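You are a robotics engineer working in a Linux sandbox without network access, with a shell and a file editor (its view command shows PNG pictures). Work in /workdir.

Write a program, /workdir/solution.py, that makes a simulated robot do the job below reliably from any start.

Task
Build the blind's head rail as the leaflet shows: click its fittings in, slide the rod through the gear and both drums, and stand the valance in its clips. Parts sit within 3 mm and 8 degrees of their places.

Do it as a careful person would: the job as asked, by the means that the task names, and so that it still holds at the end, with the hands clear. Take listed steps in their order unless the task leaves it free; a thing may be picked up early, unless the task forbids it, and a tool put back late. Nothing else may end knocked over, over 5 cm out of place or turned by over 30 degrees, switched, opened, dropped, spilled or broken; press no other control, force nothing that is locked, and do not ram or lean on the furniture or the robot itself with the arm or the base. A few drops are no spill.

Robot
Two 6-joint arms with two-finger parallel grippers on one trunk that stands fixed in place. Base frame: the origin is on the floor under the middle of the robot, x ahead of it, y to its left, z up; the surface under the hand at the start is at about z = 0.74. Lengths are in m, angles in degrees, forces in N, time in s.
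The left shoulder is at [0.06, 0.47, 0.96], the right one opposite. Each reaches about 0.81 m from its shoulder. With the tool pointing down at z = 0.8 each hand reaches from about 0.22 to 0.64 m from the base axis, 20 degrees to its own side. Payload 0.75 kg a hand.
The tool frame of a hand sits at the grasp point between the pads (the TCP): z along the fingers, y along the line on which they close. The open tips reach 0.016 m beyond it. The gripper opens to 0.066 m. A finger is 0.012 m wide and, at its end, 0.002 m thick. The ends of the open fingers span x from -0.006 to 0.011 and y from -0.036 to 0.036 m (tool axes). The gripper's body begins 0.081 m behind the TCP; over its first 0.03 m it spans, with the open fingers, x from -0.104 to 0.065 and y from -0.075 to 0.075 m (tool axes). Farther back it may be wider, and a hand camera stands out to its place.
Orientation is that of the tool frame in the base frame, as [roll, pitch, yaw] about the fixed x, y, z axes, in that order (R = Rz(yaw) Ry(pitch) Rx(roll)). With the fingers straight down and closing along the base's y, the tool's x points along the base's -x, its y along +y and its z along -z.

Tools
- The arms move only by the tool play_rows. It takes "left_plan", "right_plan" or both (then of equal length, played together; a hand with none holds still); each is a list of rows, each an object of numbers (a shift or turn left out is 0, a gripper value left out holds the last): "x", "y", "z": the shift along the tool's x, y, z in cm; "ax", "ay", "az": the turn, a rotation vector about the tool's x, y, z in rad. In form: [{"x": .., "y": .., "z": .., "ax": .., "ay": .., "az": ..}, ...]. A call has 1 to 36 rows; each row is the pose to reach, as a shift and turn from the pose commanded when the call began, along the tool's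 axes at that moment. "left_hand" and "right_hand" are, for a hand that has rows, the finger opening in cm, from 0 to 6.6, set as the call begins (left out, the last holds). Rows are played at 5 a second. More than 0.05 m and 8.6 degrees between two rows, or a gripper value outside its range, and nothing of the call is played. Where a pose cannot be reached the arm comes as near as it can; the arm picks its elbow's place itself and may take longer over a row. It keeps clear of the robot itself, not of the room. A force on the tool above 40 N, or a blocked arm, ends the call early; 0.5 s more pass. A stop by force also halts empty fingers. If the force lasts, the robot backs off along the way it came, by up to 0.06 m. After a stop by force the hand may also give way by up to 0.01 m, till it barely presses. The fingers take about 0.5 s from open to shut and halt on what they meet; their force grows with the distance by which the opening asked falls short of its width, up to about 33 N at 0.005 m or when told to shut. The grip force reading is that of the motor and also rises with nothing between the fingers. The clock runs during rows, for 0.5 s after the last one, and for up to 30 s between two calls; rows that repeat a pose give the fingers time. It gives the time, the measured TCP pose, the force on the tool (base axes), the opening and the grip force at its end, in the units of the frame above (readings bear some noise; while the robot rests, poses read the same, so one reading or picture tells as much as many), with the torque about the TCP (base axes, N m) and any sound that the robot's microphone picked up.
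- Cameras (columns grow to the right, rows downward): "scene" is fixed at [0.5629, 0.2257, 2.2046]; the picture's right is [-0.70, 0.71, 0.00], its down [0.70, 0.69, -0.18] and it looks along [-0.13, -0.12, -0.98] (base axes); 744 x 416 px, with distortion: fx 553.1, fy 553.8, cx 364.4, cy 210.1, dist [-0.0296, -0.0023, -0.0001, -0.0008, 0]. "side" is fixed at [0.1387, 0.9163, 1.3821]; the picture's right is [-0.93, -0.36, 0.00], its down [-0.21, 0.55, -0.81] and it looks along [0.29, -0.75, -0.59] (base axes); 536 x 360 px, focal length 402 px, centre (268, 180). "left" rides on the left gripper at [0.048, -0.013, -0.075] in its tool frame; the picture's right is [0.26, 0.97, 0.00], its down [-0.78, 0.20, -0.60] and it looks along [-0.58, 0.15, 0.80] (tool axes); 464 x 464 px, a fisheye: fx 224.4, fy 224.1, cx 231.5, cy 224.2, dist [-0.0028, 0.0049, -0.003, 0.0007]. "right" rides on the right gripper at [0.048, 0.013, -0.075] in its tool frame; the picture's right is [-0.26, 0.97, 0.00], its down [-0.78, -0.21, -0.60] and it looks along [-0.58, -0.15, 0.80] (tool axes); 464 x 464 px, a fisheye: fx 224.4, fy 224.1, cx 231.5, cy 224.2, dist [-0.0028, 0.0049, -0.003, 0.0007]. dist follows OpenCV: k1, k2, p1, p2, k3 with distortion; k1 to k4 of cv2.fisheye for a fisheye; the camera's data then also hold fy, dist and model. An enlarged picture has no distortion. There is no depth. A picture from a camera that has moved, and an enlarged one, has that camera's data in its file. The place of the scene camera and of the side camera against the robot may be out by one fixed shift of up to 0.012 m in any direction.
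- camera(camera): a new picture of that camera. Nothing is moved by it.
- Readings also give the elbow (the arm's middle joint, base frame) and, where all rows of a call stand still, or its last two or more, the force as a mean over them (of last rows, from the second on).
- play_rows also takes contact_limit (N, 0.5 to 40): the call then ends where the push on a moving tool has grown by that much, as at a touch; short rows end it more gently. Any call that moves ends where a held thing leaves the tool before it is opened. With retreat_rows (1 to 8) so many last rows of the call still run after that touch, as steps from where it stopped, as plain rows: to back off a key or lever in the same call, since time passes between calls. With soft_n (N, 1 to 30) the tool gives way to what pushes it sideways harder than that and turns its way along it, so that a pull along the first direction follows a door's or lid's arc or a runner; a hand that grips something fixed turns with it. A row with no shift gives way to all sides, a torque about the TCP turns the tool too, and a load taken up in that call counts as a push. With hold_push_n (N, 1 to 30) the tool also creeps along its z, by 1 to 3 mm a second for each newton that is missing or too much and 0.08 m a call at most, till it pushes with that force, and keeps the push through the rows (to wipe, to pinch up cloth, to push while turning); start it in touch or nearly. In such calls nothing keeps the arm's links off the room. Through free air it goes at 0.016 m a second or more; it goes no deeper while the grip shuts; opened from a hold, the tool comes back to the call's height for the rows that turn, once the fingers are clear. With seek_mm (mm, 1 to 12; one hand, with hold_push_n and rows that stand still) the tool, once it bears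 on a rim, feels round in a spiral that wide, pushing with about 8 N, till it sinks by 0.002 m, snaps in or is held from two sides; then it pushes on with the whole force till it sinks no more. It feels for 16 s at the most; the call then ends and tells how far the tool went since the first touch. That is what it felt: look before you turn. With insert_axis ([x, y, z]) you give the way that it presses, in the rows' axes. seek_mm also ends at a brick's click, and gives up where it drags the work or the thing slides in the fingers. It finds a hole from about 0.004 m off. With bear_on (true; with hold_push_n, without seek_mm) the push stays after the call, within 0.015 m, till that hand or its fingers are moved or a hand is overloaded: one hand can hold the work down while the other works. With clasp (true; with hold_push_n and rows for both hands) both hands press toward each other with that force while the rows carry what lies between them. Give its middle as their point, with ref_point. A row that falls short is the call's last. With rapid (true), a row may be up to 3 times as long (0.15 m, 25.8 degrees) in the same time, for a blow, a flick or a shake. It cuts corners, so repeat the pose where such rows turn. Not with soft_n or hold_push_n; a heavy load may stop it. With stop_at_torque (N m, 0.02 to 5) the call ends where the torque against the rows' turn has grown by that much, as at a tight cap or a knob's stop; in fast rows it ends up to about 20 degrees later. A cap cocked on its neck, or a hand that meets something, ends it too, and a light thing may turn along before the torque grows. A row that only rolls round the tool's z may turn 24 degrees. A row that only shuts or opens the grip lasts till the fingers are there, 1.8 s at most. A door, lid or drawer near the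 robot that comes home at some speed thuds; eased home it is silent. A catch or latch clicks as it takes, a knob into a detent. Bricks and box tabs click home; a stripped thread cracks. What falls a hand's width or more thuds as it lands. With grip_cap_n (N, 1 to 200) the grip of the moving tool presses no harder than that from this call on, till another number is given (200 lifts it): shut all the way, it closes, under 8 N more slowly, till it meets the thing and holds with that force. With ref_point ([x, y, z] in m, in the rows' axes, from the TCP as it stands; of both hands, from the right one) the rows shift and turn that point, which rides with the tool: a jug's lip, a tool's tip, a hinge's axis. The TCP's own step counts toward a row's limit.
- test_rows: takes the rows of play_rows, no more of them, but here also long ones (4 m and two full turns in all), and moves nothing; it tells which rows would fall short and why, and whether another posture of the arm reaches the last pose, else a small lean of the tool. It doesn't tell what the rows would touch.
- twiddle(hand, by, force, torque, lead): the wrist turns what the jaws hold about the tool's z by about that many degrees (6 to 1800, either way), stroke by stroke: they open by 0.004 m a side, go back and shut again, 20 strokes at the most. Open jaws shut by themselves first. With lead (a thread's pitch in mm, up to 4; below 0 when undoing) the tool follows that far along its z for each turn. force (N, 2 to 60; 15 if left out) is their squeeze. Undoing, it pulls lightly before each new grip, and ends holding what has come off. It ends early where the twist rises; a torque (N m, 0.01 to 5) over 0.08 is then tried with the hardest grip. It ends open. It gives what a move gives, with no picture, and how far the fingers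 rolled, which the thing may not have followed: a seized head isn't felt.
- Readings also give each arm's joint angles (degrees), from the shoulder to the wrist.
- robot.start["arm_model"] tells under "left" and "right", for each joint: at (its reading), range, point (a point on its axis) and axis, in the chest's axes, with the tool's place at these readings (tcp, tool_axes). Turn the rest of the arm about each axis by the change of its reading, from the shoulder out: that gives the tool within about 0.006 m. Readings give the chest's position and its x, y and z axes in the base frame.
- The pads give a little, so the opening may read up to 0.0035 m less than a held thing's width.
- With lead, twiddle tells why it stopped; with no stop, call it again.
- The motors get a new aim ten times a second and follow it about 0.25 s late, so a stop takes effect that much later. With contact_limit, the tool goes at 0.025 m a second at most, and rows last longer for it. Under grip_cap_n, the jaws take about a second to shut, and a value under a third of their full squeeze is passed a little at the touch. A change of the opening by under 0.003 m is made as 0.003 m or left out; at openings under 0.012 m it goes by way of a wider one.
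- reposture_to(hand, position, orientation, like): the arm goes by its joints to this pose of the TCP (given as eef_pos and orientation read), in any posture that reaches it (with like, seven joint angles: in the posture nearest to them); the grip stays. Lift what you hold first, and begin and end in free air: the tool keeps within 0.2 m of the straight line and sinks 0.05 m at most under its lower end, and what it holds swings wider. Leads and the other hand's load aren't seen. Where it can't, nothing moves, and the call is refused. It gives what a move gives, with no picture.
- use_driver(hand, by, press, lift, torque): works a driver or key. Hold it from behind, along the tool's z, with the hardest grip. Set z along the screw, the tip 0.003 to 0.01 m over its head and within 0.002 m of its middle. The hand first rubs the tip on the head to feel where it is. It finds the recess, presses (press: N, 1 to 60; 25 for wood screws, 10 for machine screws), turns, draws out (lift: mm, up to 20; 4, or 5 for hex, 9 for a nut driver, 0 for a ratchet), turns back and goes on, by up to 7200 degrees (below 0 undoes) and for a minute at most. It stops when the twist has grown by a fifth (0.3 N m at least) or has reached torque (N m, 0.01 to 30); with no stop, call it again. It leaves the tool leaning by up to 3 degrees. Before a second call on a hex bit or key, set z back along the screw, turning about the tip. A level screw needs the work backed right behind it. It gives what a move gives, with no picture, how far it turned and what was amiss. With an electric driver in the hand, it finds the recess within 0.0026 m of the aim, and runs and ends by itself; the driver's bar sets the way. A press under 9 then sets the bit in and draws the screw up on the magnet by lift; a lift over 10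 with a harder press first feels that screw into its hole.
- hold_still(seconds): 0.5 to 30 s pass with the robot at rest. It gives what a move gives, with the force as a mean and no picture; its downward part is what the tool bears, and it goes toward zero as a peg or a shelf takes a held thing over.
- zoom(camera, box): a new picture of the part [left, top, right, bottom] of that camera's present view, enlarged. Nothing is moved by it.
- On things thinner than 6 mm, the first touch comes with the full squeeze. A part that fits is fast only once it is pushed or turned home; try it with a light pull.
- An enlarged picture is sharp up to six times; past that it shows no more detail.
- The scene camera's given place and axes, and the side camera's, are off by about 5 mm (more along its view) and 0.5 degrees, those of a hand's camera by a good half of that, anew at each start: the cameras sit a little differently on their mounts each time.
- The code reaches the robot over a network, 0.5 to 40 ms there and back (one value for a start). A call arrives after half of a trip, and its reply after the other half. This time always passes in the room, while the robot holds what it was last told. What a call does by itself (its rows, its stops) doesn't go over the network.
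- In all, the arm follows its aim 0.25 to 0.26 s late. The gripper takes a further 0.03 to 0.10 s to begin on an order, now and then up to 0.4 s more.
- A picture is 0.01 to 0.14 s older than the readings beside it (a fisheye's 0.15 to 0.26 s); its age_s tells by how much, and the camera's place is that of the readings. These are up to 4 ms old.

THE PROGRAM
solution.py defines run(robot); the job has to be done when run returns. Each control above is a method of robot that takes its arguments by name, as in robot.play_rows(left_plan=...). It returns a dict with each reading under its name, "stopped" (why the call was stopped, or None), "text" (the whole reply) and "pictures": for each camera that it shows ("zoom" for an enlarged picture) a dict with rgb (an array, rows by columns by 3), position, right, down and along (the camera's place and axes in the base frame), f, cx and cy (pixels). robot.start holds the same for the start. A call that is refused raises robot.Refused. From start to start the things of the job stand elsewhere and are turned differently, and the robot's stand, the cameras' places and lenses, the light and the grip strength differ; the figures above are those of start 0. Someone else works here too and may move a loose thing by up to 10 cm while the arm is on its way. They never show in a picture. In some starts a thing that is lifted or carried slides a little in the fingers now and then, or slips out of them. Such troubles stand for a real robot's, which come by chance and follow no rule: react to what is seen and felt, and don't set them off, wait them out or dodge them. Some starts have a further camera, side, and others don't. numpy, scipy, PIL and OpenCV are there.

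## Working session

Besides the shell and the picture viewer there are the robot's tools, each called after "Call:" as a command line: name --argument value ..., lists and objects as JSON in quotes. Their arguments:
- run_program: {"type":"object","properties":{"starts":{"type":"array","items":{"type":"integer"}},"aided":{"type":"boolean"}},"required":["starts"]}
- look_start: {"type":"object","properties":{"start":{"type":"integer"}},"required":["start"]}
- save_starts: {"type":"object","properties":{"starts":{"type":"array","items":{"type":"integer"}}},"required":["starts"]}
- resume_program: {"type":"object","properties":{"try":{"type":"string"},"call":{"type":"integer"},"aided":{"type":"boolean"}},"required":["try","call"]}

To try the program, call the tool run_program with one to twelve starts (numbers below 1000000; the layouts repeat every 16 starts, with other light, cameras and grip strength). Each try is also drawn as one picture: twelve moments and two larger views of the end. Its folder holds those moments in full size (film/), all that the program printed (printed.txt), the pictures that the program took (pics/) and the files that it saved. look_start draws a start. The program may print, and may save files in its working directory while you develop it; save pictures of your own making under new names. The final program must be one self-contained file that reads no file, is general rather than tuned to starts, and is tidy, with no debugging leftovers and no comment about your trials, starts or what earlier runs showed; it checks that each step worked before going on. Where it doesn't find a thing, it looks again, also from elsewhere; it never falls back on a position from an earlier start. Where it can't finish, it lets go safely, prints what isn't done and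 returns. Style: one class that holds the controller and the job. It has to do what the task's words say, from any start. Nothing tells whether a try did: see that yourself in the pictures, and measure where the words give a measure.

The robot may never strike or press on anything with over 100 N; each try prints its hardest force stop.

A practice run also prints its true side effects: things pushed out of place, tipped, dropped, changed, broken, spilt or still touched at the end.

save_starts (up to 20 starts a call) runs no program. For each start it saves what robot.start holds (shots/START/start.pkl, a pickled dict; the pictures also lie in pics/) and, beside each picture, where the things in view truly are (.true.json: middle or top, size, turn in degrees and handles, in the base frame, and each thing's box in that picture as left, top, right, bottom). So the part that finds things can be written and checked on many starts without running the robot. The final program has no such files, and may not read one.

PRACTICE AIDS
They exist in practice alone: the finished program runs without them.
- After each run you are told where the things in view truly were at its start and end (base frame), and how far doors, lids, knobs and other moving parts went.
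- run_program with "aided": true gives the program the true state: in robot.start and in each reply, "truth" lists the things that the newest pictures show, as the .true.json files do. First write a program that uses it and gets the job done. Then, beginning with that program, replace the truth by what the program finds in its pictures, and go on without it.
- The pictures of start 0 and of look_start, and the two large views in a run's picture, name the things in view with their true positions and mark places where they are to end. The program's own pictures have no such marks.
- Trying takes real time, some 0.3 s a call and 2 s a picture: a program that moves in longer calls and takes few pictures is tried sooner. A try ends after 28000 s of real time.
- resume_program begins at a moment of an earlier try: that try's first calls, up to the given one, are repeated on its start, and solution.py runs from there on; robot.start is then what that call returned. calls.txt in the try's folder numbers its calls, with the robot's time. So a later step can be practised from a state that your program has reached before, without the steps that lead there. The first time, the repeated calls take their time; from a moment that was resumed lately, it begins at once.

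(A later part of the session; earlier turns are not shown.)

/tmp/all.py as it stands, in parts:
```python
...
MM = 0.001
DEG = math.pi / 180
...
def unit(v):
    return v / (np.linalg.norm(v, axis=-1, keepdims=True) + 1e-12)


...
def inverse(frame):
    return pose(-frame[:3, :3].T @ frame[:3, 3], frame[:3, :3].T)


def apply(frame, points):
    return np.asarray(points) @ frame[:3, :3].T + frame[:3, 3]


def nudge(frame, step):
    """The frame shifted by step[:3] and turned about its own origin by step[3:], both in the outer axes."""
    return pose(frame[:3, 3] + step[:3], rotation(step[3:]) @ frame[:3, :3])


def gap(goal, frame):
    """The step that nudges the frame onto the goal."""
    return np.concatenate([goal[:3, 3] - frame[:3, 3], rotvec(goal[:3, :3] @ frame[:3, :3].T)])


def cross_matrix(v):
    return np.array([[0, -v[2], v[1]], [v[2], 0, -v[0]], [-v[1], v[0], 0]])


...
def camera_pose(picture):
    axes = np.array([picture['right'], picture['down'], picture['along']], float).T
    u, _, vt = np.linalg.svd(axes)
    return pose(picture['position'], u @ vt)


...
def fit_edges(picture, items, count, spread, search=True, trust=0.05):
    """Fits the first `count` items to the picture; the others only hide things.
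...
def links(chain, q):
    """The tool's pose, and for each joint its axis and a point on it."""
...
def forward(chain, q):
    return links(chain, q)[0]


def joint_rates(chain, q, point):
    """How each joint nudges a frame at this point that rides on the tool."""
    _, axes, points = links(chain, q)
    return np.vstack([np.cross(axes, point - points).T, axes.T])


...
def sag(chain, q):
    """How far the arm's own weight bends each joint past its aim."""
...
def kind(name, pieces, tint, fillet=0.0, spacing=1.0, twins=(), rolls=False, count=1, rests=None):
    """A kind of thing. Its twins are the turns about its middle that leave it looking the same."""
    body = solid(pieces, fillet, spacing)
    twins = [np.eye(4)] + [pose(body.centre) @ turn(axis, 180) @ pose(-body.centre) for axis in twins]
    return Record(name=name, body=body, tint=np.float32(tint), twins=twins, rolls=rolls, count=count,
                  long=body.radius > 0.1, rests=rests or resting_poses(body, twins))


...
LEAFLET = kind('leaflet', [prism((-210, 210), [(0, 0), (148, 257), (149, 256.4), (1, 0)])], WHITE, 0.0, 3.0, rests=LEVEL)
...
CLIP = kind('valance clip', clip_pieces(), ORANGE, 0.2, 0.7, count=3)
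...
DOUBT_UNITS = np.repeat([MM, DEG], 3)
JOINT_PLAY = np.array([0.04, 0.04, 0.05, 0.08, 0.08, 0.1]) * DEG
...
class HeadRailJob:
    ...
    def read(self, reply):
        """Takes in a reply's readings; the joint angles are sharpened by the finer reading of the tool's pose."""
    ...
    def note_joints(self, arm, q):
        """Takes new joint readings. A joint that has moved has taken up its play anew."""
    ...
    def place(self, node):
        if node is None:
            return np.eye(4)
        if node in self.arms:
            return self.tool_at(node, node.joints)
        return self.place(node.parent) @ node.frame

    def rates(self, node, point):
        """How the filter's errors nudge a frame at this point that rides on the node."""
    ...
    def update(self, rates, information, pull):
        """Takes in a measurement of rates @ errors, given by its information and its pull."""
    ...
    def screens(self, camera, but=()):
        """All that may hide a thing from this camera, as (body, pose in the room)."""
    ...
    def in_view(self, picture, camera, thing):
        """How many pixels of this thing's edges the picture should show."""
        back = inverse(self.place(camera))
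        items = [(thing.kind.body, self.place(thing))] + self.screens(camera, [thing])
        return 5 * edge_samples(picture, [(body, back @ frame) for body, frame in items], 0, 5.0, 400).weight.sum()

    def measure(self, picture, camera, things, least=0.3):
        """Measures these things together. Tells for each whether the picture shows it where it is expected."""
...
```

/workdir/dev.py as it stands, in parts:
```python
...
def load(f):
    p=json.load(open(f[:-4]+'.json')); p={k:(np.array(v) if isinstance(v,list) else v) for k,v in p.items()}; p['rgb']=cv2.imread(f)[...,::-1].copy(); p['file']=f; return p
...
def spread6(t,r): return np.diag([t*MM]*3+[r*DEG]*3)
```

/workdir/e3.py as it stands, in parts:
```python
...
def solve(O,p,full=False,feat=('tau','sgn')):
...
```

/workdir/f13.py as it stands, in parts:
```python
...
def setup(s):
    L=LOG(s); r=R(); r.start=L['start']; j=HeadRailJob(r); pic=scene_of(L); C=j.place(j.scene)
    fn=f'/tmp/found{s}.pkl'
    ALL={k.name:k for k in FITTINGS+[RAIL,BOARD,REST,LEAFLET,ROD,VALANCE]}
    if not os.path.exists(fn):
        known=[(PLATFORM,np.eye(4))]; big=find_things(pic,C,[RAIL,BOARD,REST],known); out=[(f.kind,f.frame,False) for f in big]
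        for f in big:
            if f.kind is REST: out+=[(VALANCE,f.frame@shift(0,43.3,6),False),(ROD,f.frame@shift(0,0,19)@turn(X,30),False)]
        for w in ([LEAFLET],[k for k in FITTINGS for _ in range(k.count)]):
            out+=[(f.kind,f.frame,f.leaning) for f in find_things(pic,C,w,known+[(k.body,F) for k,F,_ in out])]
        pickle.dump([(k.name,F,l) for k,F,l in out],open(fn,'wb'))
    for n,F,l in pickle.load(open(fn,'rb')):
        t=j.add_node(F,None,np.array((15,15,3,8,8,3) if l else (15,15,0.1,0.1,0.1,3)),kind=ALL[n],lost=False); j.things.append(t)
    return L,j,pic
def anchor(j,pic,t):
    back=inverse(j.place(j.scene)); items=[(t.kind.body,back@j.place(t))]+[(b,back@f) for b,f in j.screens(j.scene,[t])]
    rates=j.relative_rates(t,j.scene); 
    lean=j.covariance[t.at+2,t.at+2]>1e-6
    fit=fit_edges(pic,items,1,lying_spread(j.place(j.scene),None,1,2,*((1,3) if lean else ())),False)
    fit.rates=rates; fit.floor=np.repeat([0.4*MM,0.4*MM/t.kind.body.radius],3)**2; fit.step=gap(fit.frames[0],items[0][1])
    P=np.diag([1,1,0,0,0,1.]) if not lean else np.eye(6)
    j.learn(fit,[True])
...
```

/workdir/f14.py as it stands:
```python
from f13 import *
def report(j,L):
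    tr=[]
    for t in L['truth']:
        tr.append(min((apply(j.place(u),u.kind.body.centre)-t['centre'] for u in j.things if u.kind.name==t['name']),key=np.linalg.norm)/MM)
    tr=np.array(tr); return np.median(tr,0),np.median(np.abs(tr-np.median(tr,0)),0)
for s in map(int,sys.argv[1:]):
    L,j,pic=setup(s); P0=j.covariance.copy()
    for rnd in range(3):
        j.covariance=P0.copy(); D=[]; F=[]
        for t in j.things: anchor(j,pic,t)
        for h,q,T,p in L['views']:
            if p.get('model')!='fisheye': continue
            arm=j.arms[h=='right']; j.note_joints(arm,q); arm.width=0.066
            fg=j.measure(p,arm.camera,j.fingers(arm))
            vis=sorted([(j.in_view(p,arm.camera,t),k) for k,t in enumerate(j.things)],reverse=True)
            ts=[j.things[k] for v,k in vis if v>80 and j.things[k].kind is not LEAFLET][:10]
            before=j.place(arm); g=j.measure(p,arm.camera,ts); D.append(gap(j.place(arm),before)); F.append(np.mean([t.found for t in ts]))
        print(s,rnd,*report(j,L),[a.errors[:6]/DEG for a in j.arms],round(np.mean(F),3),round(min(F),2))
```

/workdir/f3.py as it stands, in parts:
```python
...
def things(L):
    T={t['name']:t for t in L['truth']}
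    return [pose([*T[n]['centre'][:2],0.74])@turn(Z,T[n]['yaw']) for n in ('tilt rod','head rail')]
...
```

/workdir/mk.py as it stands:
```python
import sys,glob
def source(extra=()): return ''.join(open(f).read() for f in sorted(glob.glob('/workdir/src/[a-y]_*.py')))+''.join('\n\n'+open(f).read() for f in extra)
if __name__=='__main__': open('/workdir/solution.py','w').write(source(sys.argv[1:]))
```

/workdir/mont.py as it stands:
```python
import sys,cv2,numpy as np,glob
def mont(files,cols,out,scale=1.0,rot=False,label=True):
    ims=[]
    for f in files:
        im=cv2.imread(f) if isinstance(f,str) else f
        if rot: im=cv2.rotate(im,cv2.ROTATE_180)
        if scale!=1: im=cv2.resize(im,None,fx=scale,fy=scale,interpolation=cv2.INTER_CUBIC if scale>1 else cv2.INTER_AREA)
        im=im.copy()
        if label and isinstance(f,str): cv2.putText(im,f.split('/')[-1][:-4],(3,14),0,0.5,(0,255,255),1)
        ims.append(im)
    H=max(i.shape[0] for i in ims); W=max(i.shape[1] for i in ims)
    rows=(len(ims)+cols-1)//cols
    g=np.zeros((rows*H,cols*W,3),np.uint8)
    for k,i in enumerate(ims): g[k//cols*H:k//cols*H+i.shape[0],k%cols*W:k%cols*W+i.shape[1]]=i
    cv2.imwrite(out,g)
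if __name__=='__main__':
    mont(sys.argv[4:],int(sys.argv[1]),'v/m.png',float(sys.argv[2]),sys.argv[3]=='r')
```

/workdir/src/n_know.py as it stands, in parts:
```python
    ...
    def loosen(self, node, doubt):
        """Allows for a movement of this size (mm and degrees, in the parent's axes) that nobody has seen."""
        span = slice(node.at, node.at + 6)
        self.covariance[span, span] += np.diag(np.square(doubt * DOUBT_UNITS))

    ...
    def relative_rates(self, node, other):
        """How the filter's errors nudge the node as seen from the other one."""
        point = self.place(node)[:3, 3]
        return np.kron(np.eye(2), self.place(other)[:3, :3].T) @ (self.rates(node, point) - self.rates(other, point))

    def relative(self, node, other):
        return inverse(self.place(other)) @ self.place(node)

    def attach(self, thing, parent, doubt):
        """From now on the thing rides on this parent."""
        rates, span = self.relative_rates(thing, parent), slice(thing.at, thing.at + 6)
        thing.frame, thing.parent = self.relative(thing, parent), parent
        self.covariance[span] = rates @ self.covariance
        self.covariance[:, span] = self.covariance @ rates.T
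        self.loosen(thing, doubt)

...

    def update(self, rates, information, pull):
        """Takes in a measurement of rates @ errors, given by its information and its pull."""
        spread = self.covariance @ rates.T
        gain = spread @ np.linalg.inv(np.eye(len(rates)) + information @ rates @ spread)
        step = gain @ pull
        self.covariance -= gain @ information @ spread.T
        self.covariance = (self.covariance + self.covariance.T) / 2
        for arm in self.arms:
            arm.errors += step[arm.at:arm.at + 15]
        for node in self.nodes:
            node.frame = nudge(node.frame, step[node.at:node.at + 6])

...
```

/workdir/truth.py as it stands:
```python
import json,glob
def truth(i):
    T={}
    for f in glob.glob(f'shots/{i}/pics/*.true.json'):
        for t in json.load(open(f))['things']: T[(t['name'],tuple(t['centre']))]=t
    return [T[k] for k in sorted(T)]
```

View /workdir/v/leaf.png

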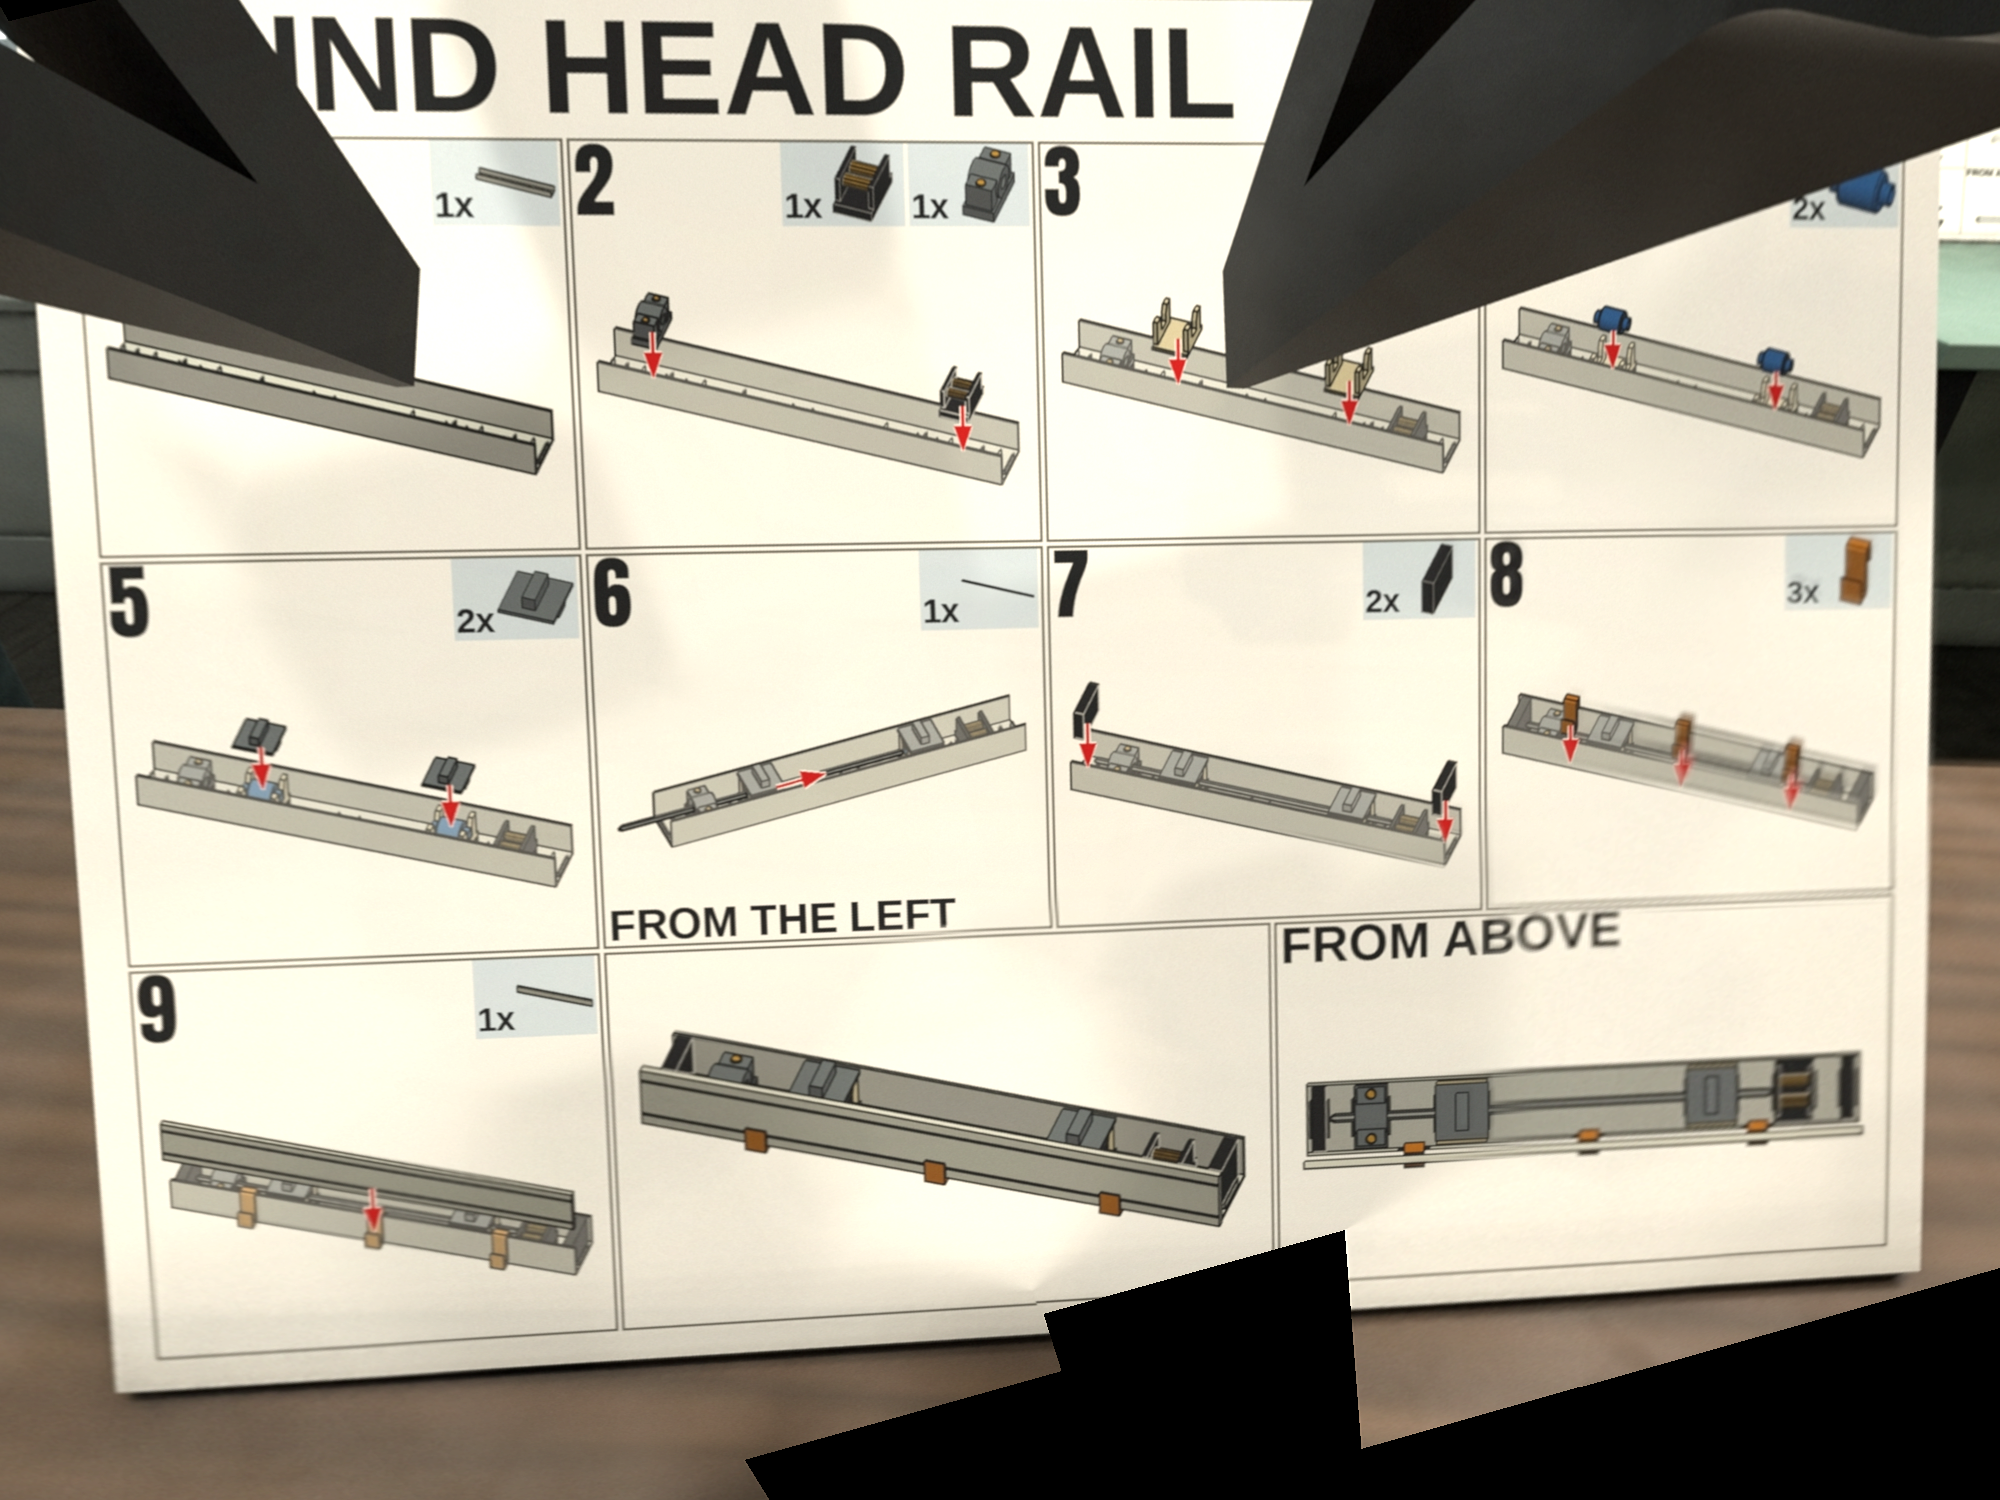

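View /workdir/v/top16.png

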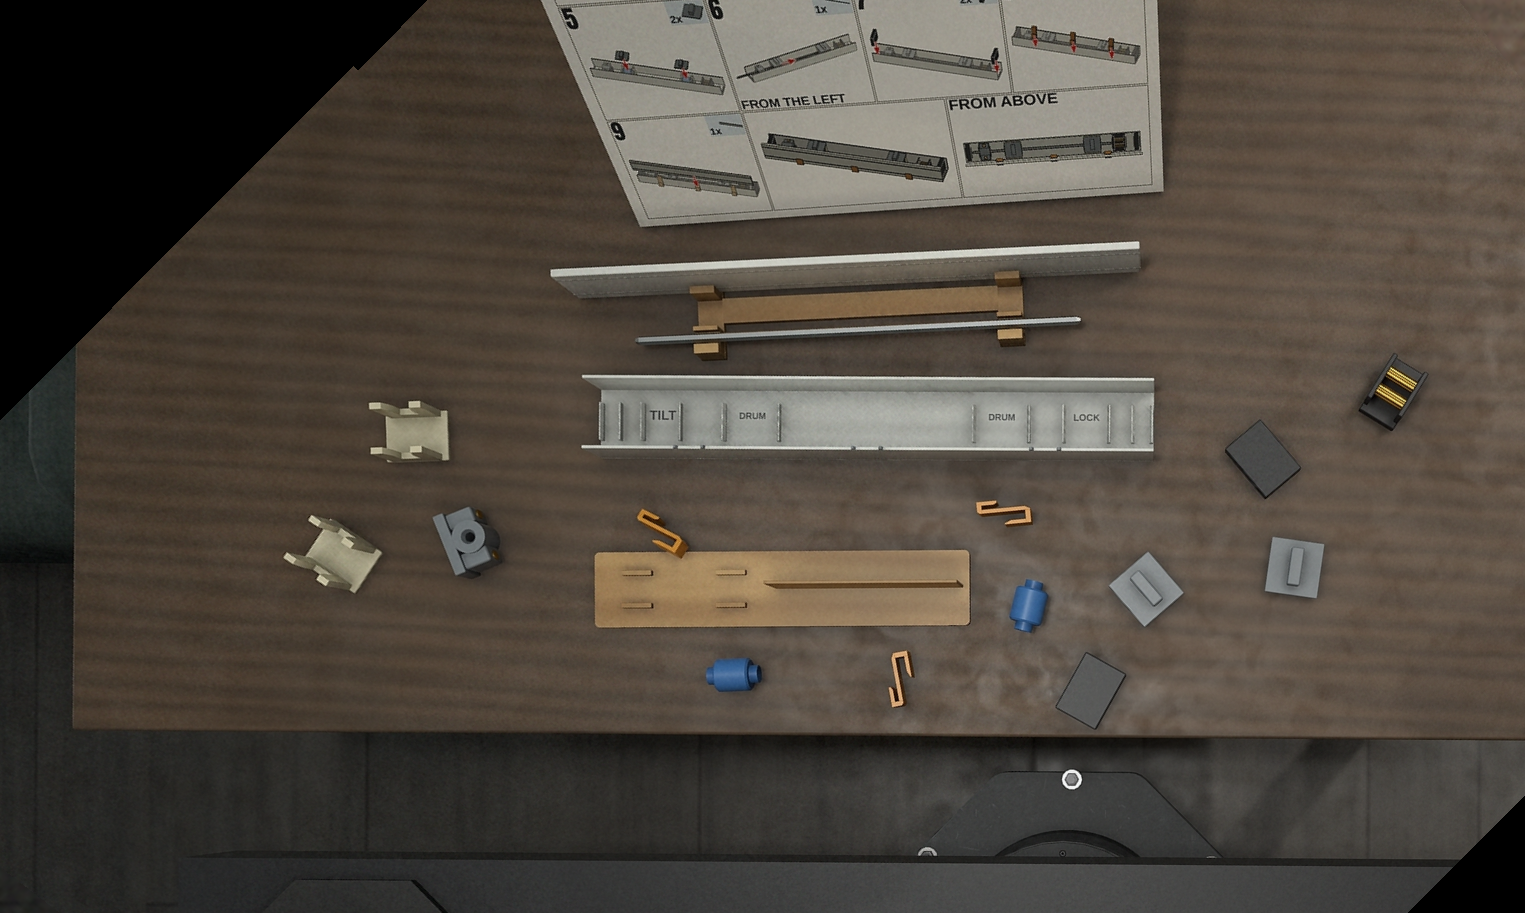

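```bash
cd /workdir && sed -i 's/np.array((15,15,3,8,8,3) if l else (15,15,0.1,0.1,0.1,3))/np.array((200,200,3,8,8,30) if l else (200,200,0.1,0.1,0.1,30))/' f13.py && (python3 f14.py 16 17 18 19 > /tmp/a.txt & python3 f14.py 20 21 22 24 > /tmp/b.txt; wait; cat /tmp/a.txt /tmp/b.txt)
```

```text
16 0 [-8.07 -5.43 -0.01] [2.18 1.24 0.09] [array([ 0.34, -0.03, -0.04, -2.97,  1.26, -0.39]), array([ 0.34,  0.15, -0.13, -2.7 ,  4.47,  2.05])] 0.499 0.45
16 1 [-7.56 -5.29 -0.  ] [2.28 1.05 0.09] [array([ 0.33,  0.04, -0.15, -2.96,  1.28, -0.42]), array([ 0.32,  0.15, -0.16, -2.66,  4.49,  2.01])] 0.498 0.44
16 2 [-7.13 -5.16 -0.  ] [2.15 1.12 0.12] [array([ 0.36,  0.08, -0.21, -2.97,  1.31, -0.45]), array([ 0.31,  0.2 , -0.22, -2.69,  4.46,  2.  ])] 0.494 0.43
17 0 [ 4.99 -1.51  0.01] [3.26 0.8  0.12] [array([-0.6 , -0.01,  0.01,  0.45, -1.41,  0.42]), array([ 1.21,  0.12, -0.21, -2.81, -0.77,  1.59])] 0.418 0.34
17 1 [ 5.57 -0.56  0.  ] [3.94 1.93 0.14] [array([-0.45,  0.32, -0.42,  0.36, -1.31,  0.47]), array([ 1.1 ,  0.11, -0.23, -2.85, -0.72,  1.77])] 0.437 0.32
17 2 [ 5.56 -1.94  0.  ] [2.78 1.62 0.17] [array([-0.38,  0.37, -0.5 ,  0.35, -1.3 ,  0.46]), array([ 1.04,  0.13, -0.27, -2.93, -0.76,  1.65])] 0.45 0.32
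18 0 [ 5.09  1.25 -0.  ] [3.66 1.49 0.12] [array([-0.82, -2.87,  2.1 ,  2.37, -0.28, -0.98]), array([-0.06, -0.76,  0.91, -0.47,  0.35,  4.65])] 0.371 0.32
18 1 [ 3.03  1.42 -0.01] [3.   1.02 0.13] [array([-0.79, -1.71,  1.4 ,  2.5 ,  0.18, -1.25]), array([-0.13, -0.42,  0.72, -0.38,  0.48,  4.46])] 0.403 0.35
18 2 [-2.88  0.96 -0.02] [1.72 0.95 0.11] [array([-0.86, -0.25,  0.41,  2.5 ,  0.59, -1.69]), array([-0.15, -0.3 ,  0.66, -0.2 ,  0.66,  4.45])] 0.445 0.38
19 0 [ 6.1  -1.72 -0.01] [1.45 0.69 0.12] [array([-0.75,  0.98, -1.25,  2.6 ,  0.42,  1.76]), array([ 1.9 ,  0.84, -0.72, -6.08, -1.19, -0.81])] 0.456 0.41
19 1 [ 7.51 -2.29  0.01] [2.07 0.78 0.17] [array([-0.66,  1.17, -1.45,  2.49,  0.44,  1.75]), array([ 1.78,  0.7 , -0.55, -6.16, -1.4 , -0.97])] 0.442 0.37
19 2 [13.63 -2.32  0.01] [3.78 1.24 0.21] [array([-0.45, -0.25, -0.55,  2.14, -0.17,  2.84]), array([ 1.91, -0.44,  0.4 , -6.54, -2.  , -0.91])] 0.362 0.29
20 0 [-5.65 -1.94  0.  ] [1.01 0.43 0.11] [array([-0.4 ,  0.28, -0.2 ,  0.31,  1.56, -2.27]), array([ 1.26,  0.2 , -0.35, -3.02,  1.5 , -4.91])] 0.491 0.45
20 1 [-3.9  -2.09  0.  ] [0.89 0.8  0.11] [array([-0.32,  0.51, -0.47,  0.19,  1.56, -2.32]), array([ 1.24,  0.25, -0.37, -3.24,  1.39, -4.91])] 0.473 0.44
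20 2 [-3.7  -1.97  0.02] [0.9  0.81 0.13] [array([-0.37,  0.29, -0.39,  0.15,  1.53, -2.29]), array([ 1.34,  0.32, -0.48, -3.31,  1.46, -4.64])] 0.474 0.43
21 0 [-2.09 -6.79  0.01] [1.91 1.16 0.12] [array([-0.38, -0.1 ,  0.02, -2.43, -0.35, -1.36]), array([-0.73, -0.61,  0.89,  0.41,  1.48, -2.57])] 0.507 0.42
21 1 [-2.46 -4.08  0.01] [1.86 1.39 0.12] [array([-0.11, -0.11, -0.04, -2.33, -0.21, -1.39]), array([-0.64, -0.37,  0.51,  0.47,  1.44, -2.54])] 0.522 0.46
21 2 [-2.54 -4.09  0.01] [2.04 1.46 0.13] [array([-0.15, -0.13, -0.04, -2.32, -0.21, -1.39]), array([-0.63, -0.32,  0.47,  0.51,  1.45, -2.52])] 0.518 0.45
22 0 [-2.63  2.52 -0.  ] [1.27 0.81 0.1 ] [array([-0.64,  0.54, -0.53,  1.64,  1.3 , -2.84]), array([ 0.81,  0.05,  0.38, -0.74, -1.09, -2.87])] 0.464 0.4
22 1 [-4.37  2.82 -0.01] [0.36 0.75 0.11] [array([-0.58,  0.79, -0.65,  1.69,  1.35, -2.88]), array([ 0.79,  0.34,  0.09, -0.48, -0.75, -2.54])] 0.457 0.39
22 2 [-4.01  3.94 -0.  ] [0.89 1.36 0.11] [array([-0.58,  0.55, -0.45,  1.61,  1.27, -2.94]), array([ 0.85,  0.26,  0.18, -0.59, -0.95, -2.61])] 0.463 0.39
24 0 [-8.74  1.94  0.01] [1.64 1.29 0.13] [array([-1.19,  0.43,  0.03,  2.12, -0.36,  1.89]), array([ 0.09,  0.32,  0.06,  0.6 ,  0.82, -3.43])] 0.425 0.34
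24 1 [-10.63   3.4   -0.  ] [1.78 3.04 0.15] [array([-1.32,  0.42,  0.13,  2.13, -0.4 ,  1.96]), array([ 0.2 ,  0.47,  0.02,  0.73,  0.91, -3.17])] 0.392 0.32
24 2 [-8.21  3.98 -0.  ] [3.56 4.65 0.18] [array([-1.74,  0.28, -0.11,  2.53, -0.67,  1.8 ]), array([-0.03,  0.71, -0.09,  0.7 ,  1.04, -3.11])] 0.383 0.32
```

```bash
cd /workdir && cat > f15.py <<'E'
from f13 import *
def with_truth(j,L):
    res=[]
    for rnd in range(2):
      for t in L['truth']:
        u=min((u for u in j.things if u.kind.name==t['name']),key=lambda u:np.linalg.norm(apply(j.place(u),u.kind.body.centre)-t['centre']),default=None)
        if u is None or u.kind in (CLIP,): continue
        c=apply(j.place(u),u.kind.body.centre); d=(t['centre']-c)[:2]
        if np.linalg.norm(d)>0.03: continue
        if rnd: res.append(d/MM)
        else:
            I=np.eye(2)/(0.5*MM)**2; j.update(j.rates(u,c)[:2],I,I@d)
    return np.array(res)
if __name__=='__main__':
  for s in map(int,sys.argv[1:]):
    L,j,pic=setup(s)
    for t in j.things: anchor(j,pic,t)
    res=with_truth(j,L); out=[]
    views=[v for v in L['views'] if v[3].get('model')=='fisheye']
    for rnd in range(2):
      for h,q,T,p in views:
        arm=j.arms[h=='right']; j.note_joints(arm,q); arm.width=0.066
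        vis=sorted([(j.in_view(p,arm.camera,t),k) for k,t in enumerate(j.things)],reverse=True)
        ts=[j.things[k] for v,k in vis if v>80 and j.things[k].kind not in (LEAFLET,CLIP)][:12]
        C=j.place(arm.camera)
        if rnd==0 and not hasattr(arm,'seen'): 
            P=j.covariance.copy(); j.measure(p,arm.camera,ts); C=j.place(arm.camera); arm.seen=1; j.covariance=P
        if rnd==0: 
            fr=[t.frame for t in j.things]; j.measure(p,arm.camera,ts); continue
        for it in range(3):
            back=inverse(C); items=[(t.kind.body,back@j.place(t)) for t in ts]
            S=np.vstack([np.block([[np.eye(3),-cross_matrix(f[:3,3])],[np.zeros((3,3)),np.eye(3)]]) for _,f in items])
            fit=fit_edges(p,items+[(b,back@f) for b,f in j.screens(arm.camera,ts)],len(ts),S@spread6(3,1),it==0)
            C=j.place(ts[0])@inverse(fit.frames[0])
        out.append((h,q,C,S.T@fit.information@S,fit.found.mean(),inverse(T)@camera_pose(p)))
    print(s,res.std(0),np.abs(res).max(0),[round(o[4],2) for o in out])
    pickle.dump((out,[a.chain for a in j.arms],L['moves']),open(f'/tmp/cam{s}.pkl','wb'))
E
(python3 f15.py 16 17 18 19 20 21 22 23 > /tmp/a.txt 2>&1 & python3 f15.py 24 25 26 27 28 29 30 31 > /tmp/b.txt 2>&1; wait; sed 's/np.float64//g' /tmp/a.txt /tmp/b.txt)
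```

```text
16 [0.47 0.68] [1.26 1.66] [(0.47), (0.54), (0.47), (0.59), (0.52), (0.47), (0.45), (0.43), (0.41), (0.44)]
17 [1.28 0.47] [2.89 1.22] [(0.53), (0.38), (0.5), (0.51), (0.5), (0.41), (0.41), (0.32), (0.45), (0.44)]
18 [1.79 0.49] [5.47 1.41] [(0.41), (0.38), (0.36), (0.42), (0.39), (0.37), (0.34), (0.34), (0.39), (0.51)]
19 [1.35 0.68] [2.38 1.59] [(0.49), (0.48), (0.47), (0.45), (0.53), (0.45), (0.48), (0.39), (0.52), (0.47)]
20 [1.04 0.61] [2.68 1.1 ] [(0.5), (0.49), (0.49), (0.48), (0.54), (0.51), (0.51), (0.46), (0.49), (0.58)]
21 [1.22 0.76] [2.96 1.57] [(0.51), (0.51), (0.52), (0.51), (0.54), (0.59), (0.53), (0.6), (0.61), (0.53), (0.48), (0.39), (0.5), (0.5)]
22 [1.73 0.79] [4.46 1.33] [(0.51), (0.47), (0.46), (0.48), (0.48), (0.5), (0.48), (0.45), (0.46), (0.56)]
23 [0.89 1.06] [1.84 1.91] [(0.52), (0.46), (0.52), (0.53), (0.53), (0.45), (0.47), (0.59), (0.6), (0.5), (0.58), (0.46), (0.52), (0.58)]
24 [1.59 0.6 ] [4.87 1.13] [(0.47), (0.44), (0.46), (0.44), (0.52), (0.5), (0.5), (0.49), (0.54), (0.47)]
25 [0.52 0.84] [1.29 1.32] [(0.54), (0.56), (0.54), (0.58), (0.62), (0.51), (0.58), (0.43), (0.52), (0.54)]
26 [0.71 0.79] [1.6  2.15] [(0.54), (0.52), (0.47), (0.55), (0.57), (0.47), (0.46), (0.48), (0.5), (0.53)]
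27 [1.29 1.  ] [2.64 2.49] [(0.5), (0.51), (0.44), (0.46), (0.54), (0.45), (0.5), (0.43), (0.47), (0.55)]
28 [0.89 0.77] [2.42 1.58] [(0.52), (0.48), (0.48), (0.53), (0.55), (0.43), (0.45), (0.4), (0.43), (0.46)]
29 [1.01 1.56] [2.51 3.6 ] [(0.45), (0.44), (0.37), (0.48), (0.46), (0.45), (0.49), (0.45), (0.51), (0.49)]
30 [3.12 0.54] [8.71 1.14] [(0.31), (0.27), (0.26), (0.26), (0.36), (0.33), (0.31), (0.29), (0.35), (0.34)]
31 [1.44 0.55] [4.55 1.38] [(0.56), (0.31), (0.37), (0.39), (0.47), (0.37), (0.37), (0.27), (0.38), (0.3)]
```

```bash
cd /workdir && cat > f16.py <<'E'
from f15 import *
for s in map(int,sys.argv[1:]):
    L,j,pic=setup(s); C0=j.place(j.scene)
    for t in j.things: anchor(j,pic,t)
    print(s,'cam',L['scene']['position'],L['scene']['along'],L['scene']['f'],L['scene']['dist'])
    for t in sorted(L['truth'],key=lambda t:t['centre'][1]):
        u=min((u for u in j.things if u.kind.name==t['name']),key=lambda u:np.linalg.norm(apply(j.place(u),u.kind.body.centre)-t['centre']),default=None)
        c=apply(j.place(u),u.kind.body.centre); print(f"  {t['name']:14s}",np.array(t['centre'])/MM,(c-t['centre'])/MM)
    print(gap(j.place(j.scene),C0)/DOUBT_UNITS)
E
python3 f16.py 30 18
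```

```text
30 cam [0.42 0.3  1.85] [-0.04 -0.24 -0.97] 372.1 [-0.03 -0.   -0.   -0.    0.  ]
  end plate      [ 505. -324.  745.] [13.61  3.71  0.5 ]
  drum cover     [ 293. -307.  750.] [16.93  7.54 -0.11]
  drum cover     [ 436. -269.  750.] [13.36  5.31 -0.1 ]
  end plate      [ 283. -199.  745.] [15.87  5.39  0.5 ]
  cord lock      [ 583. -172.  756.] [15.51  3.23 -0.15]
  valance clip   [ 310. -136.  748.] [17.23  4.44 -0.1 ]
  valance clip   [359.  89. 748.] [17.61  3.16 -0.1 ]
  head rail      [420. 110. 761.] [-3.15  5.84  0.22]
  valance        [544. 123. 772.] [ 1.93 -5.67  0.01]
  tilt rod       [501. 128. 759.] [12.7  -5.31 -0.01]
  valance clip   [214. 300. 748.] [20.6   3.29 -0.1 ]
  drum cradle    [391. 378. 757.] [19.67  0.64  0.3 ]
  ladder drum    [516. 386. 753.] [19.31  0.53 -0.  ]
  ladder drum    [215. 399. 753.] [21.45  2.08 -0.  ]
  drum cradle    [285. 424. 757.] [21.15  2.61  0.3 ]
  tilt gear      [297. 513. 753.] [21.73  4.7  -0.  ]
[ 0.1   0.02  5.38  0.19  1.1  -0.01]
18 cam [0.25 0.2  1.84] [ 0.13 -0.   -0.99] 445.3 [-0.03 -0.   -0.   -0.    0.  ]
  drum cover     [ 322. -144.  750.] [ 7.04  6.03 -0.1 ]
  cord lock      [466. -87. 756.] [ 7.6   5.1  -0.15]
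  end plate      [642. -85. 745.] [7.44 8.44 0.5 ]
  drum cover     [328.  29. 750.] [ 3.81  4.7  -0.1 ]
  end plate      [358. 128. 745.] [5.71 6.76 0.5 ]
  valance clip   [329. 221. 748.] [ 1.97  6.27 -0.1 ]
  tilt rod       [595. 229. 759.] [2.9  3.42 0.01]
  valance        [638. 230. 772.] [9.45 6.67 0.02]
  head rail      [518. 245. 761.] [-6.26  2.39  0.25]
  valance clip   [448. 326. 751.] [ 8.26  4.96 -1.47]
  ladder drum    [308. 348. 753.] [4.18 4.42 0.  ]
  tilt gear      [659. 510. 753.] [3.16 9.56 0.  ]
  valance clip   [423. 566. 748.] [ 2.82  6.28 -0.1 ]
  ladder drum    [301. 587. 753.] [ 1.2   5.45 -0.  ]
  drum cradle    [352. 687. 757.] [2.22 5.36 0.3 ]
  drum cradle    [441. 692. 757.] [1.35 8.61 0.3 ]
[ 0.02  0.03  6.66 -0.7   0.74 -0.  ]
```

```bash
cd /workdir && python3 - <<'E'
s=open('src/n_know.py').read()
old=s[s.index("    def attach(self"):s.index("    def update(self")]
new='''    def restate(self, thing, parent, frame, doubt, rates=None):
        """Gives the thing this pose in the parent; its errors are rates @ the filter's errors, plus the doubt."""
        span = slice(thing.at, thing.at + 6)
        rates = np.zeros((6, len(self.covariance))) if rates is None else rates
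        thing.frame, thing.parent = frame, parent
        self.covariance[span] = rates @ self.covariance
        self.covariance[:, span] = self.covariance @ rates.T
        self.loosen(thing, doubt)

    def attach(self, thing, parent, doubt):
        """From now on the thing rides on this parent."""
        self.restate(thing, parent, self.relative(thing, parent), doubt, self.relative_rates(thing, parent))

    def sighted(self, thing, camera, frame, doubt):
        """The camera has shown the thing lying on the table in this pose, so the camera's errors are in it."""
        middle = apply(frame, thing.kind.body.centre)
        ray, keep = middle - self.place(camera)[:3, 3], np.diag([1.0, 1, 1, 0, 0, 1])
        keep[:3, 2] -= ray / ray[2]
        self.restate(thing, None, frame, doubt, keep @ self.rates(camera, middle))

'''
open('src/n_know.py','w').write(s.replace(old,new))
s=open('f13.py').read()
s=s.replace("j.things.append(t)\n","j.things.append(t); j.sighted(t,j.scene,F,np.array((2,2,3,8,8,3) if l else (2,1,0.1,0.1,0.1,0.3) if t.kind.long else (0.7,0.7,0.1,0.1,0.1,2)))\n")
s=s.replace("def anchor(j,pic,t):\n","def anchor(j,pic,t):\n    return\n")
open('f13.py','w').write(s)
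E
(python3 f15.py 16 17 18 19 20 21 22 23 > /tmp/a.txt 2>&1 & python3 f15.py 24 25 26 27 28 29 30 31 > /tmp/b.txt 2>&1; wait; sed 's/np.float64//g;s/[(),]//g' /tmp/a.txt /tmp/b.txt); sed -i 's/range(3):/range(1):/' f14.py;  (python3 f14.py 16 17 18 19 20 21 22 23 > /tmp/a.txt & python3 f14.py 24 25 26 27 28 29 30 31 > /tmp/b.txt; wait; sed 's/array//g' /tmp/a.txt /tmp/b.txt)
```

```text
16 [0.12 0.15] [0.31 0.31] [0.48 0.55 0.47 0.6 0.54 0.47 0.45 0.43 0.43 0.47]
17 [0.14 0.2 ] [0.32 0.66] [0.53 0.43 0.5 0.52 0.56 0.43 0.44 0.33 0.5 0.46]
18 [0.09 0.11] [0.21 0.19] [0.52 0.55 0.46 0.52 0.58 0.46 0.48 0.41 0.5 0.55]
19 [0.11 0.16] [0.32 0.5 ] [0.52 0.5 0.5 0.48 0.54 0.47 0.49 0.41 0.55 0.48]
20 [0.07 0.09] [0.19 0.2 ] [0.52 0.53 0.48 0.53 0.58 0.51 0.5 0.47 0.5 0.58]
21 [0.09 0.14] [0.17 0.3 ] [0.54 0.56 0.55 0.55 0.66 0.65 0.55 0.66 0.63 0.55 0.56 0.4 0.56 0.53]
22 [0.12 0.08] [0.22 0.2 ] [0.54 0.55 0.46 0.54 0.54 0.5 0.5 0.45 0.5 0.55]
23 [0.12 0.07] [0.25 0.15] [0.52 0.48 0.52 0.53 0.54 0.46 0.47 0.59 0.6 0.53 0.59 0.48 0.53 0.59]
24 [0.14 0.11] [0.25 0.24] [0.55 0.55 0.5 0.52 0.55 0.52 0.57 0.5 0.59 0.53]
25 [0.13 0.07] [0.24 0.2 ] [0.54 0.56 0.54 0.6 0.62 0.53 0.59 0.45 0.54 0.55]
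26 [0.08 0.09] [0.16 0.15] [0.55 0.53 0.47 0.55 0.58 0.48 0.47 0.48 0.5 0.52]
27 [0.09 0.14] [0.24 0.27] [0.53 0.53 0.45 0.53 0.56 0.46 0.51 0.43 0.49 0.55]
28 [0.27 0.2 ] [0.86 0.41] [0.56 0.54 0.51 0.57 0.62 0.42 0.45 0.42 0.45 0.47]
29 [0.1  0.16] [0.23 0.32] [0.48 0.47 0.41 0.5 0.55 0.47 0.52 0.47 0.52 0.51]
30 [0.08 0.09] [0.15 0.16] [0.48 0.5 0.49 0.49 0.61 0.58 0.55 0.45 0.56 0.55]
31 [0.11 0.1 ] [0.27 0.17] [0.56 0.47 0.39 0.49 0.54 0.42 0.48 0.38 0.47 0.43]
16 0 [-7.68 -4.94 -0.01] [2.06 0.82 0.09] [([ 0.41,  0.11, -0.18, -3.01,  1.35, -0.46]), ([ 0.35,  0.29, -0.3 , -2.73,  4.47,  2.07])] 0.505 0.44
17 0 [ 2.6  -2.05 -0.  ] [1.19 0.41 0.1 ] [([-0.49,  0.2 , -0.3 ,  0.36, -1.31,  0.25]), ([ 1.12,  0.06, -0.13, -2.87, -0.77,  1.71])] 0.484 0.35
18 0 [-3.49  1.22 -0.  ] [0.22 0.6  0.11] [([-0.86,  0.07,  0.01,  2.54,  0.81, -1.77]), ([-0.15, -0.02,  0.32, -0.09,  0.79,  4.59])] 0.504 0.41
19 0 [ 1.36  0.45 -0.02] [1.27 0.83 0.11] [([-0.65,  0.58, -0.56,  2.39,  0.39,  1.6 ]), ([ 2.24,  0.81, -0.7 , -6.01, -1.19, -0.72])] 0.513 0.46
20 0 [-4.67  0.48 -0.01] [0.2  0.21 0.12] [([-0.23,  0.14, -0.2 ,  0.56,  1.54, -2.34]), ([ 1.53,  0.56, -0.87, -3.18,  1.58, -4.31])] 0.535 0.47
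21 0 [-0.48 -4.28 -0.01] [1.78 0.6  0.09] [([ 0.18, -0.06, -0.11, -2.32, -0.27, -1.36]), ([-0.85, -0.52,  0.66,  0.62,  1.4 , -2.52])] 0.569 0.45
22 0 [-0.77  2.71 -0.02] [0.84 0.51 0.08] [([-0.52,  0.43, -0.63,  1.91,  1.11, -3.14]), ([ 0.6 ,  0.14,  0.12, -0.82, -1.18, -2.75])] 0.537 0.48
23 0 [-1.19 -1.06 -0.01] [0.29 0.34 0.09] [([-0.22,  0.03, -0.15,  0.14,  0.4 , -4.12]), ([-0.21, -0.28,  0.14,  0.99,  0.43, -0.64])] 0.528 0.46
24 0 [-0.42 -0.79 -0.01] [1.54 0.88 0.12] [([-1.23,  0.14, -0.04,  2.42, -0.83,  1.75]), ([-0.25,  0.07,  0.28,  0.03,  0.34, -3.87])] 0.55 0.5
25 0 [-5.98 -0.95 -0.01] [1.9  0.72 0.08] [([-1.13, -0.01,  0.2 ,  1.93,  0.55, -0.08]), ([-0.85, -0.07, -0.44,  2.33,  3.64, -2.11])] 0.564 0.49
26 0 [ 1.17 -2.52  0.  ] [1.49 0.69 0.11] [([-0.07,  0.  ,  0.02, -0.94, -0.98, -1.65]), ([ 0.01, -0.03, -0.01, -0.64,  0.53,  2.32])] 0.532 0.46
27 0 [-5.08 -5.44 -0.01] [1.79 0.85 0.09] [([ 0.14, -0.28,  0.38, -2.51, -0.32,  2.68]), ([-0.31, -0.24,  0.49, -1.07,  2.57, -0.03])] 0.52 0.46
28 0 [-1.79  1.4  -0.01] [0.84 0.2  0.12] [([-0.69,  0.1 , -0.07,  2.  ,  0.61,  2.98]), ([ 0.62,  0.38, -0.65, -0.59,  0.02, -1.12])] 0.515 0.44
29 0 [-4.52 -4.49 -0.  ] [1.11 0.3  0.1 ] [([ 1.72, -0.01, -0.02, -5.39,  1.56,  2.41]), ([ 0.47, -0.23,  0.73, -2.22,  0.54,  0.96])] 0.498 0.43
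30 0 [-2.18  2.08 -0.  ] [1.74 0.49 0.1 ] [([ 0.68, -0.34,  0.08, -1.59,  1.19, -3.6 ]), ([-0.47, -0.61,  0.35,  3.21, -0.71, -2.34])] 0.536 0.46Traceback (most recent call last):
  File "/workdir/f14.py", line 19, in <module>
    print(s,rnd,*report(j,L),[a.errors[:6]/DEG for a in j.arms],round(np.mean(F),3),round(min(F),2))
                 ~~~~~~^^^^^
  File "/workdir/f14.py", line 5, in report
    tr.append(min((apply(j.place(u),u.kind.body.centre)-t['centre'] for u in j.things if u.kind.name==t['name']),key=np.linalg.norm)/MM)
              ~~~^^^^^^^^^^^^^^^^^^^^^^^^^^^^^^^^^^^^^^^^^^^^^^^^^^^^^^^^^^^^^^^^^^^^^^^^^^^^^^^^^^^^^^^^^^^^^^^^^^^^^^^^^^^^^^^^^^^
ValueError: min() iterable argument is empty
```

```bash
cd /workdir && cat > f17.py <<'E'
from dev import *
from scipy.optimize import least_squares
D={}
for s in range(16,32):
    out,chains,moves=pickle.load(open(f'/tmp/cam{s}.pkl','rb'))
    for k,h in enumerate(('left','right')):
        vs=[]
        for o in out:
            if o[0]!=h: continue
            m=min((m for m in moves if m[0]==h),key=lambda m:np.abs(m[3]-o[1]).max())
            vs.append((o[1],o[2],o[3],o[5],m[2]))
        D[s,h]=(chains[k],vs)
# linear model: per-arm params + global params
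def system(extra_local,extra_global,play):
    blocks=[]
    for key,(ch,vs) in D.items():
        mount=vs[0][3]; e=np.zeros(6); M=mount.copy()
        for it in range(4):
            A=[];b=[];G=[];W=[];E=[]
            for q,C,I,_,aim in vs:
                T=forward(ch,q+e); Cp=T@M; Rc=np.kron(np.eye(2),Cp[:3,:3].T)
                Jq=Rc@joint_rates(ch,q+e,Cp[:3,3]); Jm=Rc@np.kron(np.eye(2),T[:3,:3])
                cov=np.linalg.inv(I)*0.5+Jq@np.diag(play**2)@Jq.T+np.diag([0.1*MM]*3+[0.03*DEG]*3)**2
                W=np.linalg.inv(np.linalg.cholesky(cov))
                A.append(W@np.hstack([Jq,Jm,extra_local(ch,q,aim,Jq,Rc,Cp)])); G.append(W@extra_global(ch,q,aim,Jq,Rc,Cp)); b.append(W@(Rc@gap(C,Cp)+Jq@e+Jm@gap(M,mount)))
            A=np.vstack(A); b=np.concatenate(b); G=np.vstack(G)
            pr=np.concatenate([np.array([2,1,1,3,3,3])*DEG,[4*MM]*3,[0.4*DEG]*3,np.ones(A.shape[1]-12)])
            A=A*pr; x=np.linalg.solve(A.T@A+np.eye(A.shape[1]),A.T@b)*pr; e=x[:6]; M=nudge(mount,x[6:12])
        S=np.eye(len(b))+A@A.T; Li=np.linalg.inv(np.linalg.cholesky(S))
        blocks.append((Li@G,Li@b,np.linalg.slogdet(S)[1],x))
    G=np.vstack([b[0] for b in blocks]); b=np.concatenate([b[1] for b in blocks])
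    H=G.T@G+1e-9*np.eye(G.shape[1]); g=np.linalg.solve(H,G.T@b); r=b-G@g
    return r@r,len(r),r@r+sum(b[2] for b in blocks),g,np.sqrt(np.diag(np.linalg.inv(H))),np.array([b[3] for b in blocks])
none=lambda *a:np.zeros((6,0))
play=JOINT_PLAY
def show(n,l,g,p=play):
    r=system(l,g,p); print(n,round(r[0]),r[1],round(r[2]),r[3],r[4]); return r
if __name__=='__main__':
    r=show('plain',none,none); print(r[5].mean(0)/np.repeat([DEG,DEG,MM,DEG],3),r[5].std(0)/np.repeat([DEG,DEG,MM,DEG],3))
    show('sag',none,lambda ch,q,aim,Jq,Rc,Cp:Jq*sag(ch,q))
    show('lag',none,lambda ch,q,aim,Jq,Rc,Cp:Jq*np.sign(aim+sag(ch,q)-q)*DEG)
    show('scale',none,lambda ch,q,aim,Jq,Rc,Cp:Jq*q*0.01)
    show('base',lambda ch,q,aim,Jq,Rc,Cp:Rc[:,:3]*2*MM,none)
    show('baserot',lambda ch,q,aim,Jq,Rc,Cp:Rc@np.vstack([-cross_matrix(Cp[:3,3]-ch.shoulder),np.eye(3)])*0.3*DEG,none)
    show('lscale',lambda ch,q,aim,Jq,Rc,Cp:Jq*q*0.003,none)
    show('lsin',lambda ch,q,aim,Jq,Rc,Cp:np.hstack([Jq*np.sin(q),Jq*np.cos(q)])*0.3*DEG,none)
    show('lsag',lambda ch,q,aim,Jq,Rc,Cp:Jq*sag(ch,q)*0.3,none)
    def lens(ch,q,aim,Jq,Rc,Cp):
        T,ax,pt=links(ch,q); return Rc[:,:3]@np.array([unit(pt[2]-pt[1]),unit(pt[3]-pt[2])]).T*MM
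    show('len',none,lens); show('llen',lens,none)
    show('gbase',none,lambda ch,q,aim,Jq,Rc,Cp:Rc[:,:3]*MM)
    show('gcam',none,lambda ch,q,aim,Jq,Rc,Cp:np.eye(6)[:,2:3]*(Cp[2,3]-0.74)*0.01)
E
python3 f17.py
```

```text
plain 2610 1008 4874 [] []
[ 0.05  0.47 -0.57 -0.42  0.68 -0.48  0.63  0.55 -2.21  0.07  0.07 -0.01] [0.97 0.63 0.81 2.31 1.49 2.38 2.46 2.19 3.08 0.18 0.19 0.05]
sag 2559 1008 4823 [ 0.   -0.07 -0.44  0.33  1.24 -1.03] [31622.78     0.03     0.2      0.09     0.37     0.41]
lag 2561 1008 4825 [-0.04 -0.02 -0.01 -0.03  0.01  0.  ] [0.01 0.01 0.01 0.01 0.01 0.01]
scale 2427 1008 4691 [-0.46 -0.48 -0.44 -0.1  -0.72 -0.01] [0.07 0.05 0.05 0.04 0.08 0.01]
base 1468 1008 3900 [] []
baserot 2127 1008 4484 [] []
lscale 2183 1008 4689 [] []
lsin 1932 1008 4609 [] []
lsag 2362 1008 4694 [] []
len 2607 1008 4871 [-0.01 -0.17] [0.12 0.11]
llen 2185 1008 4524 [] []
gbase 2504 1008 4768 [1.12 0.58 0.68] [0.14 0.15 0.18]
gcam 2608 1008 4872 [-0.11] [0.09]
```

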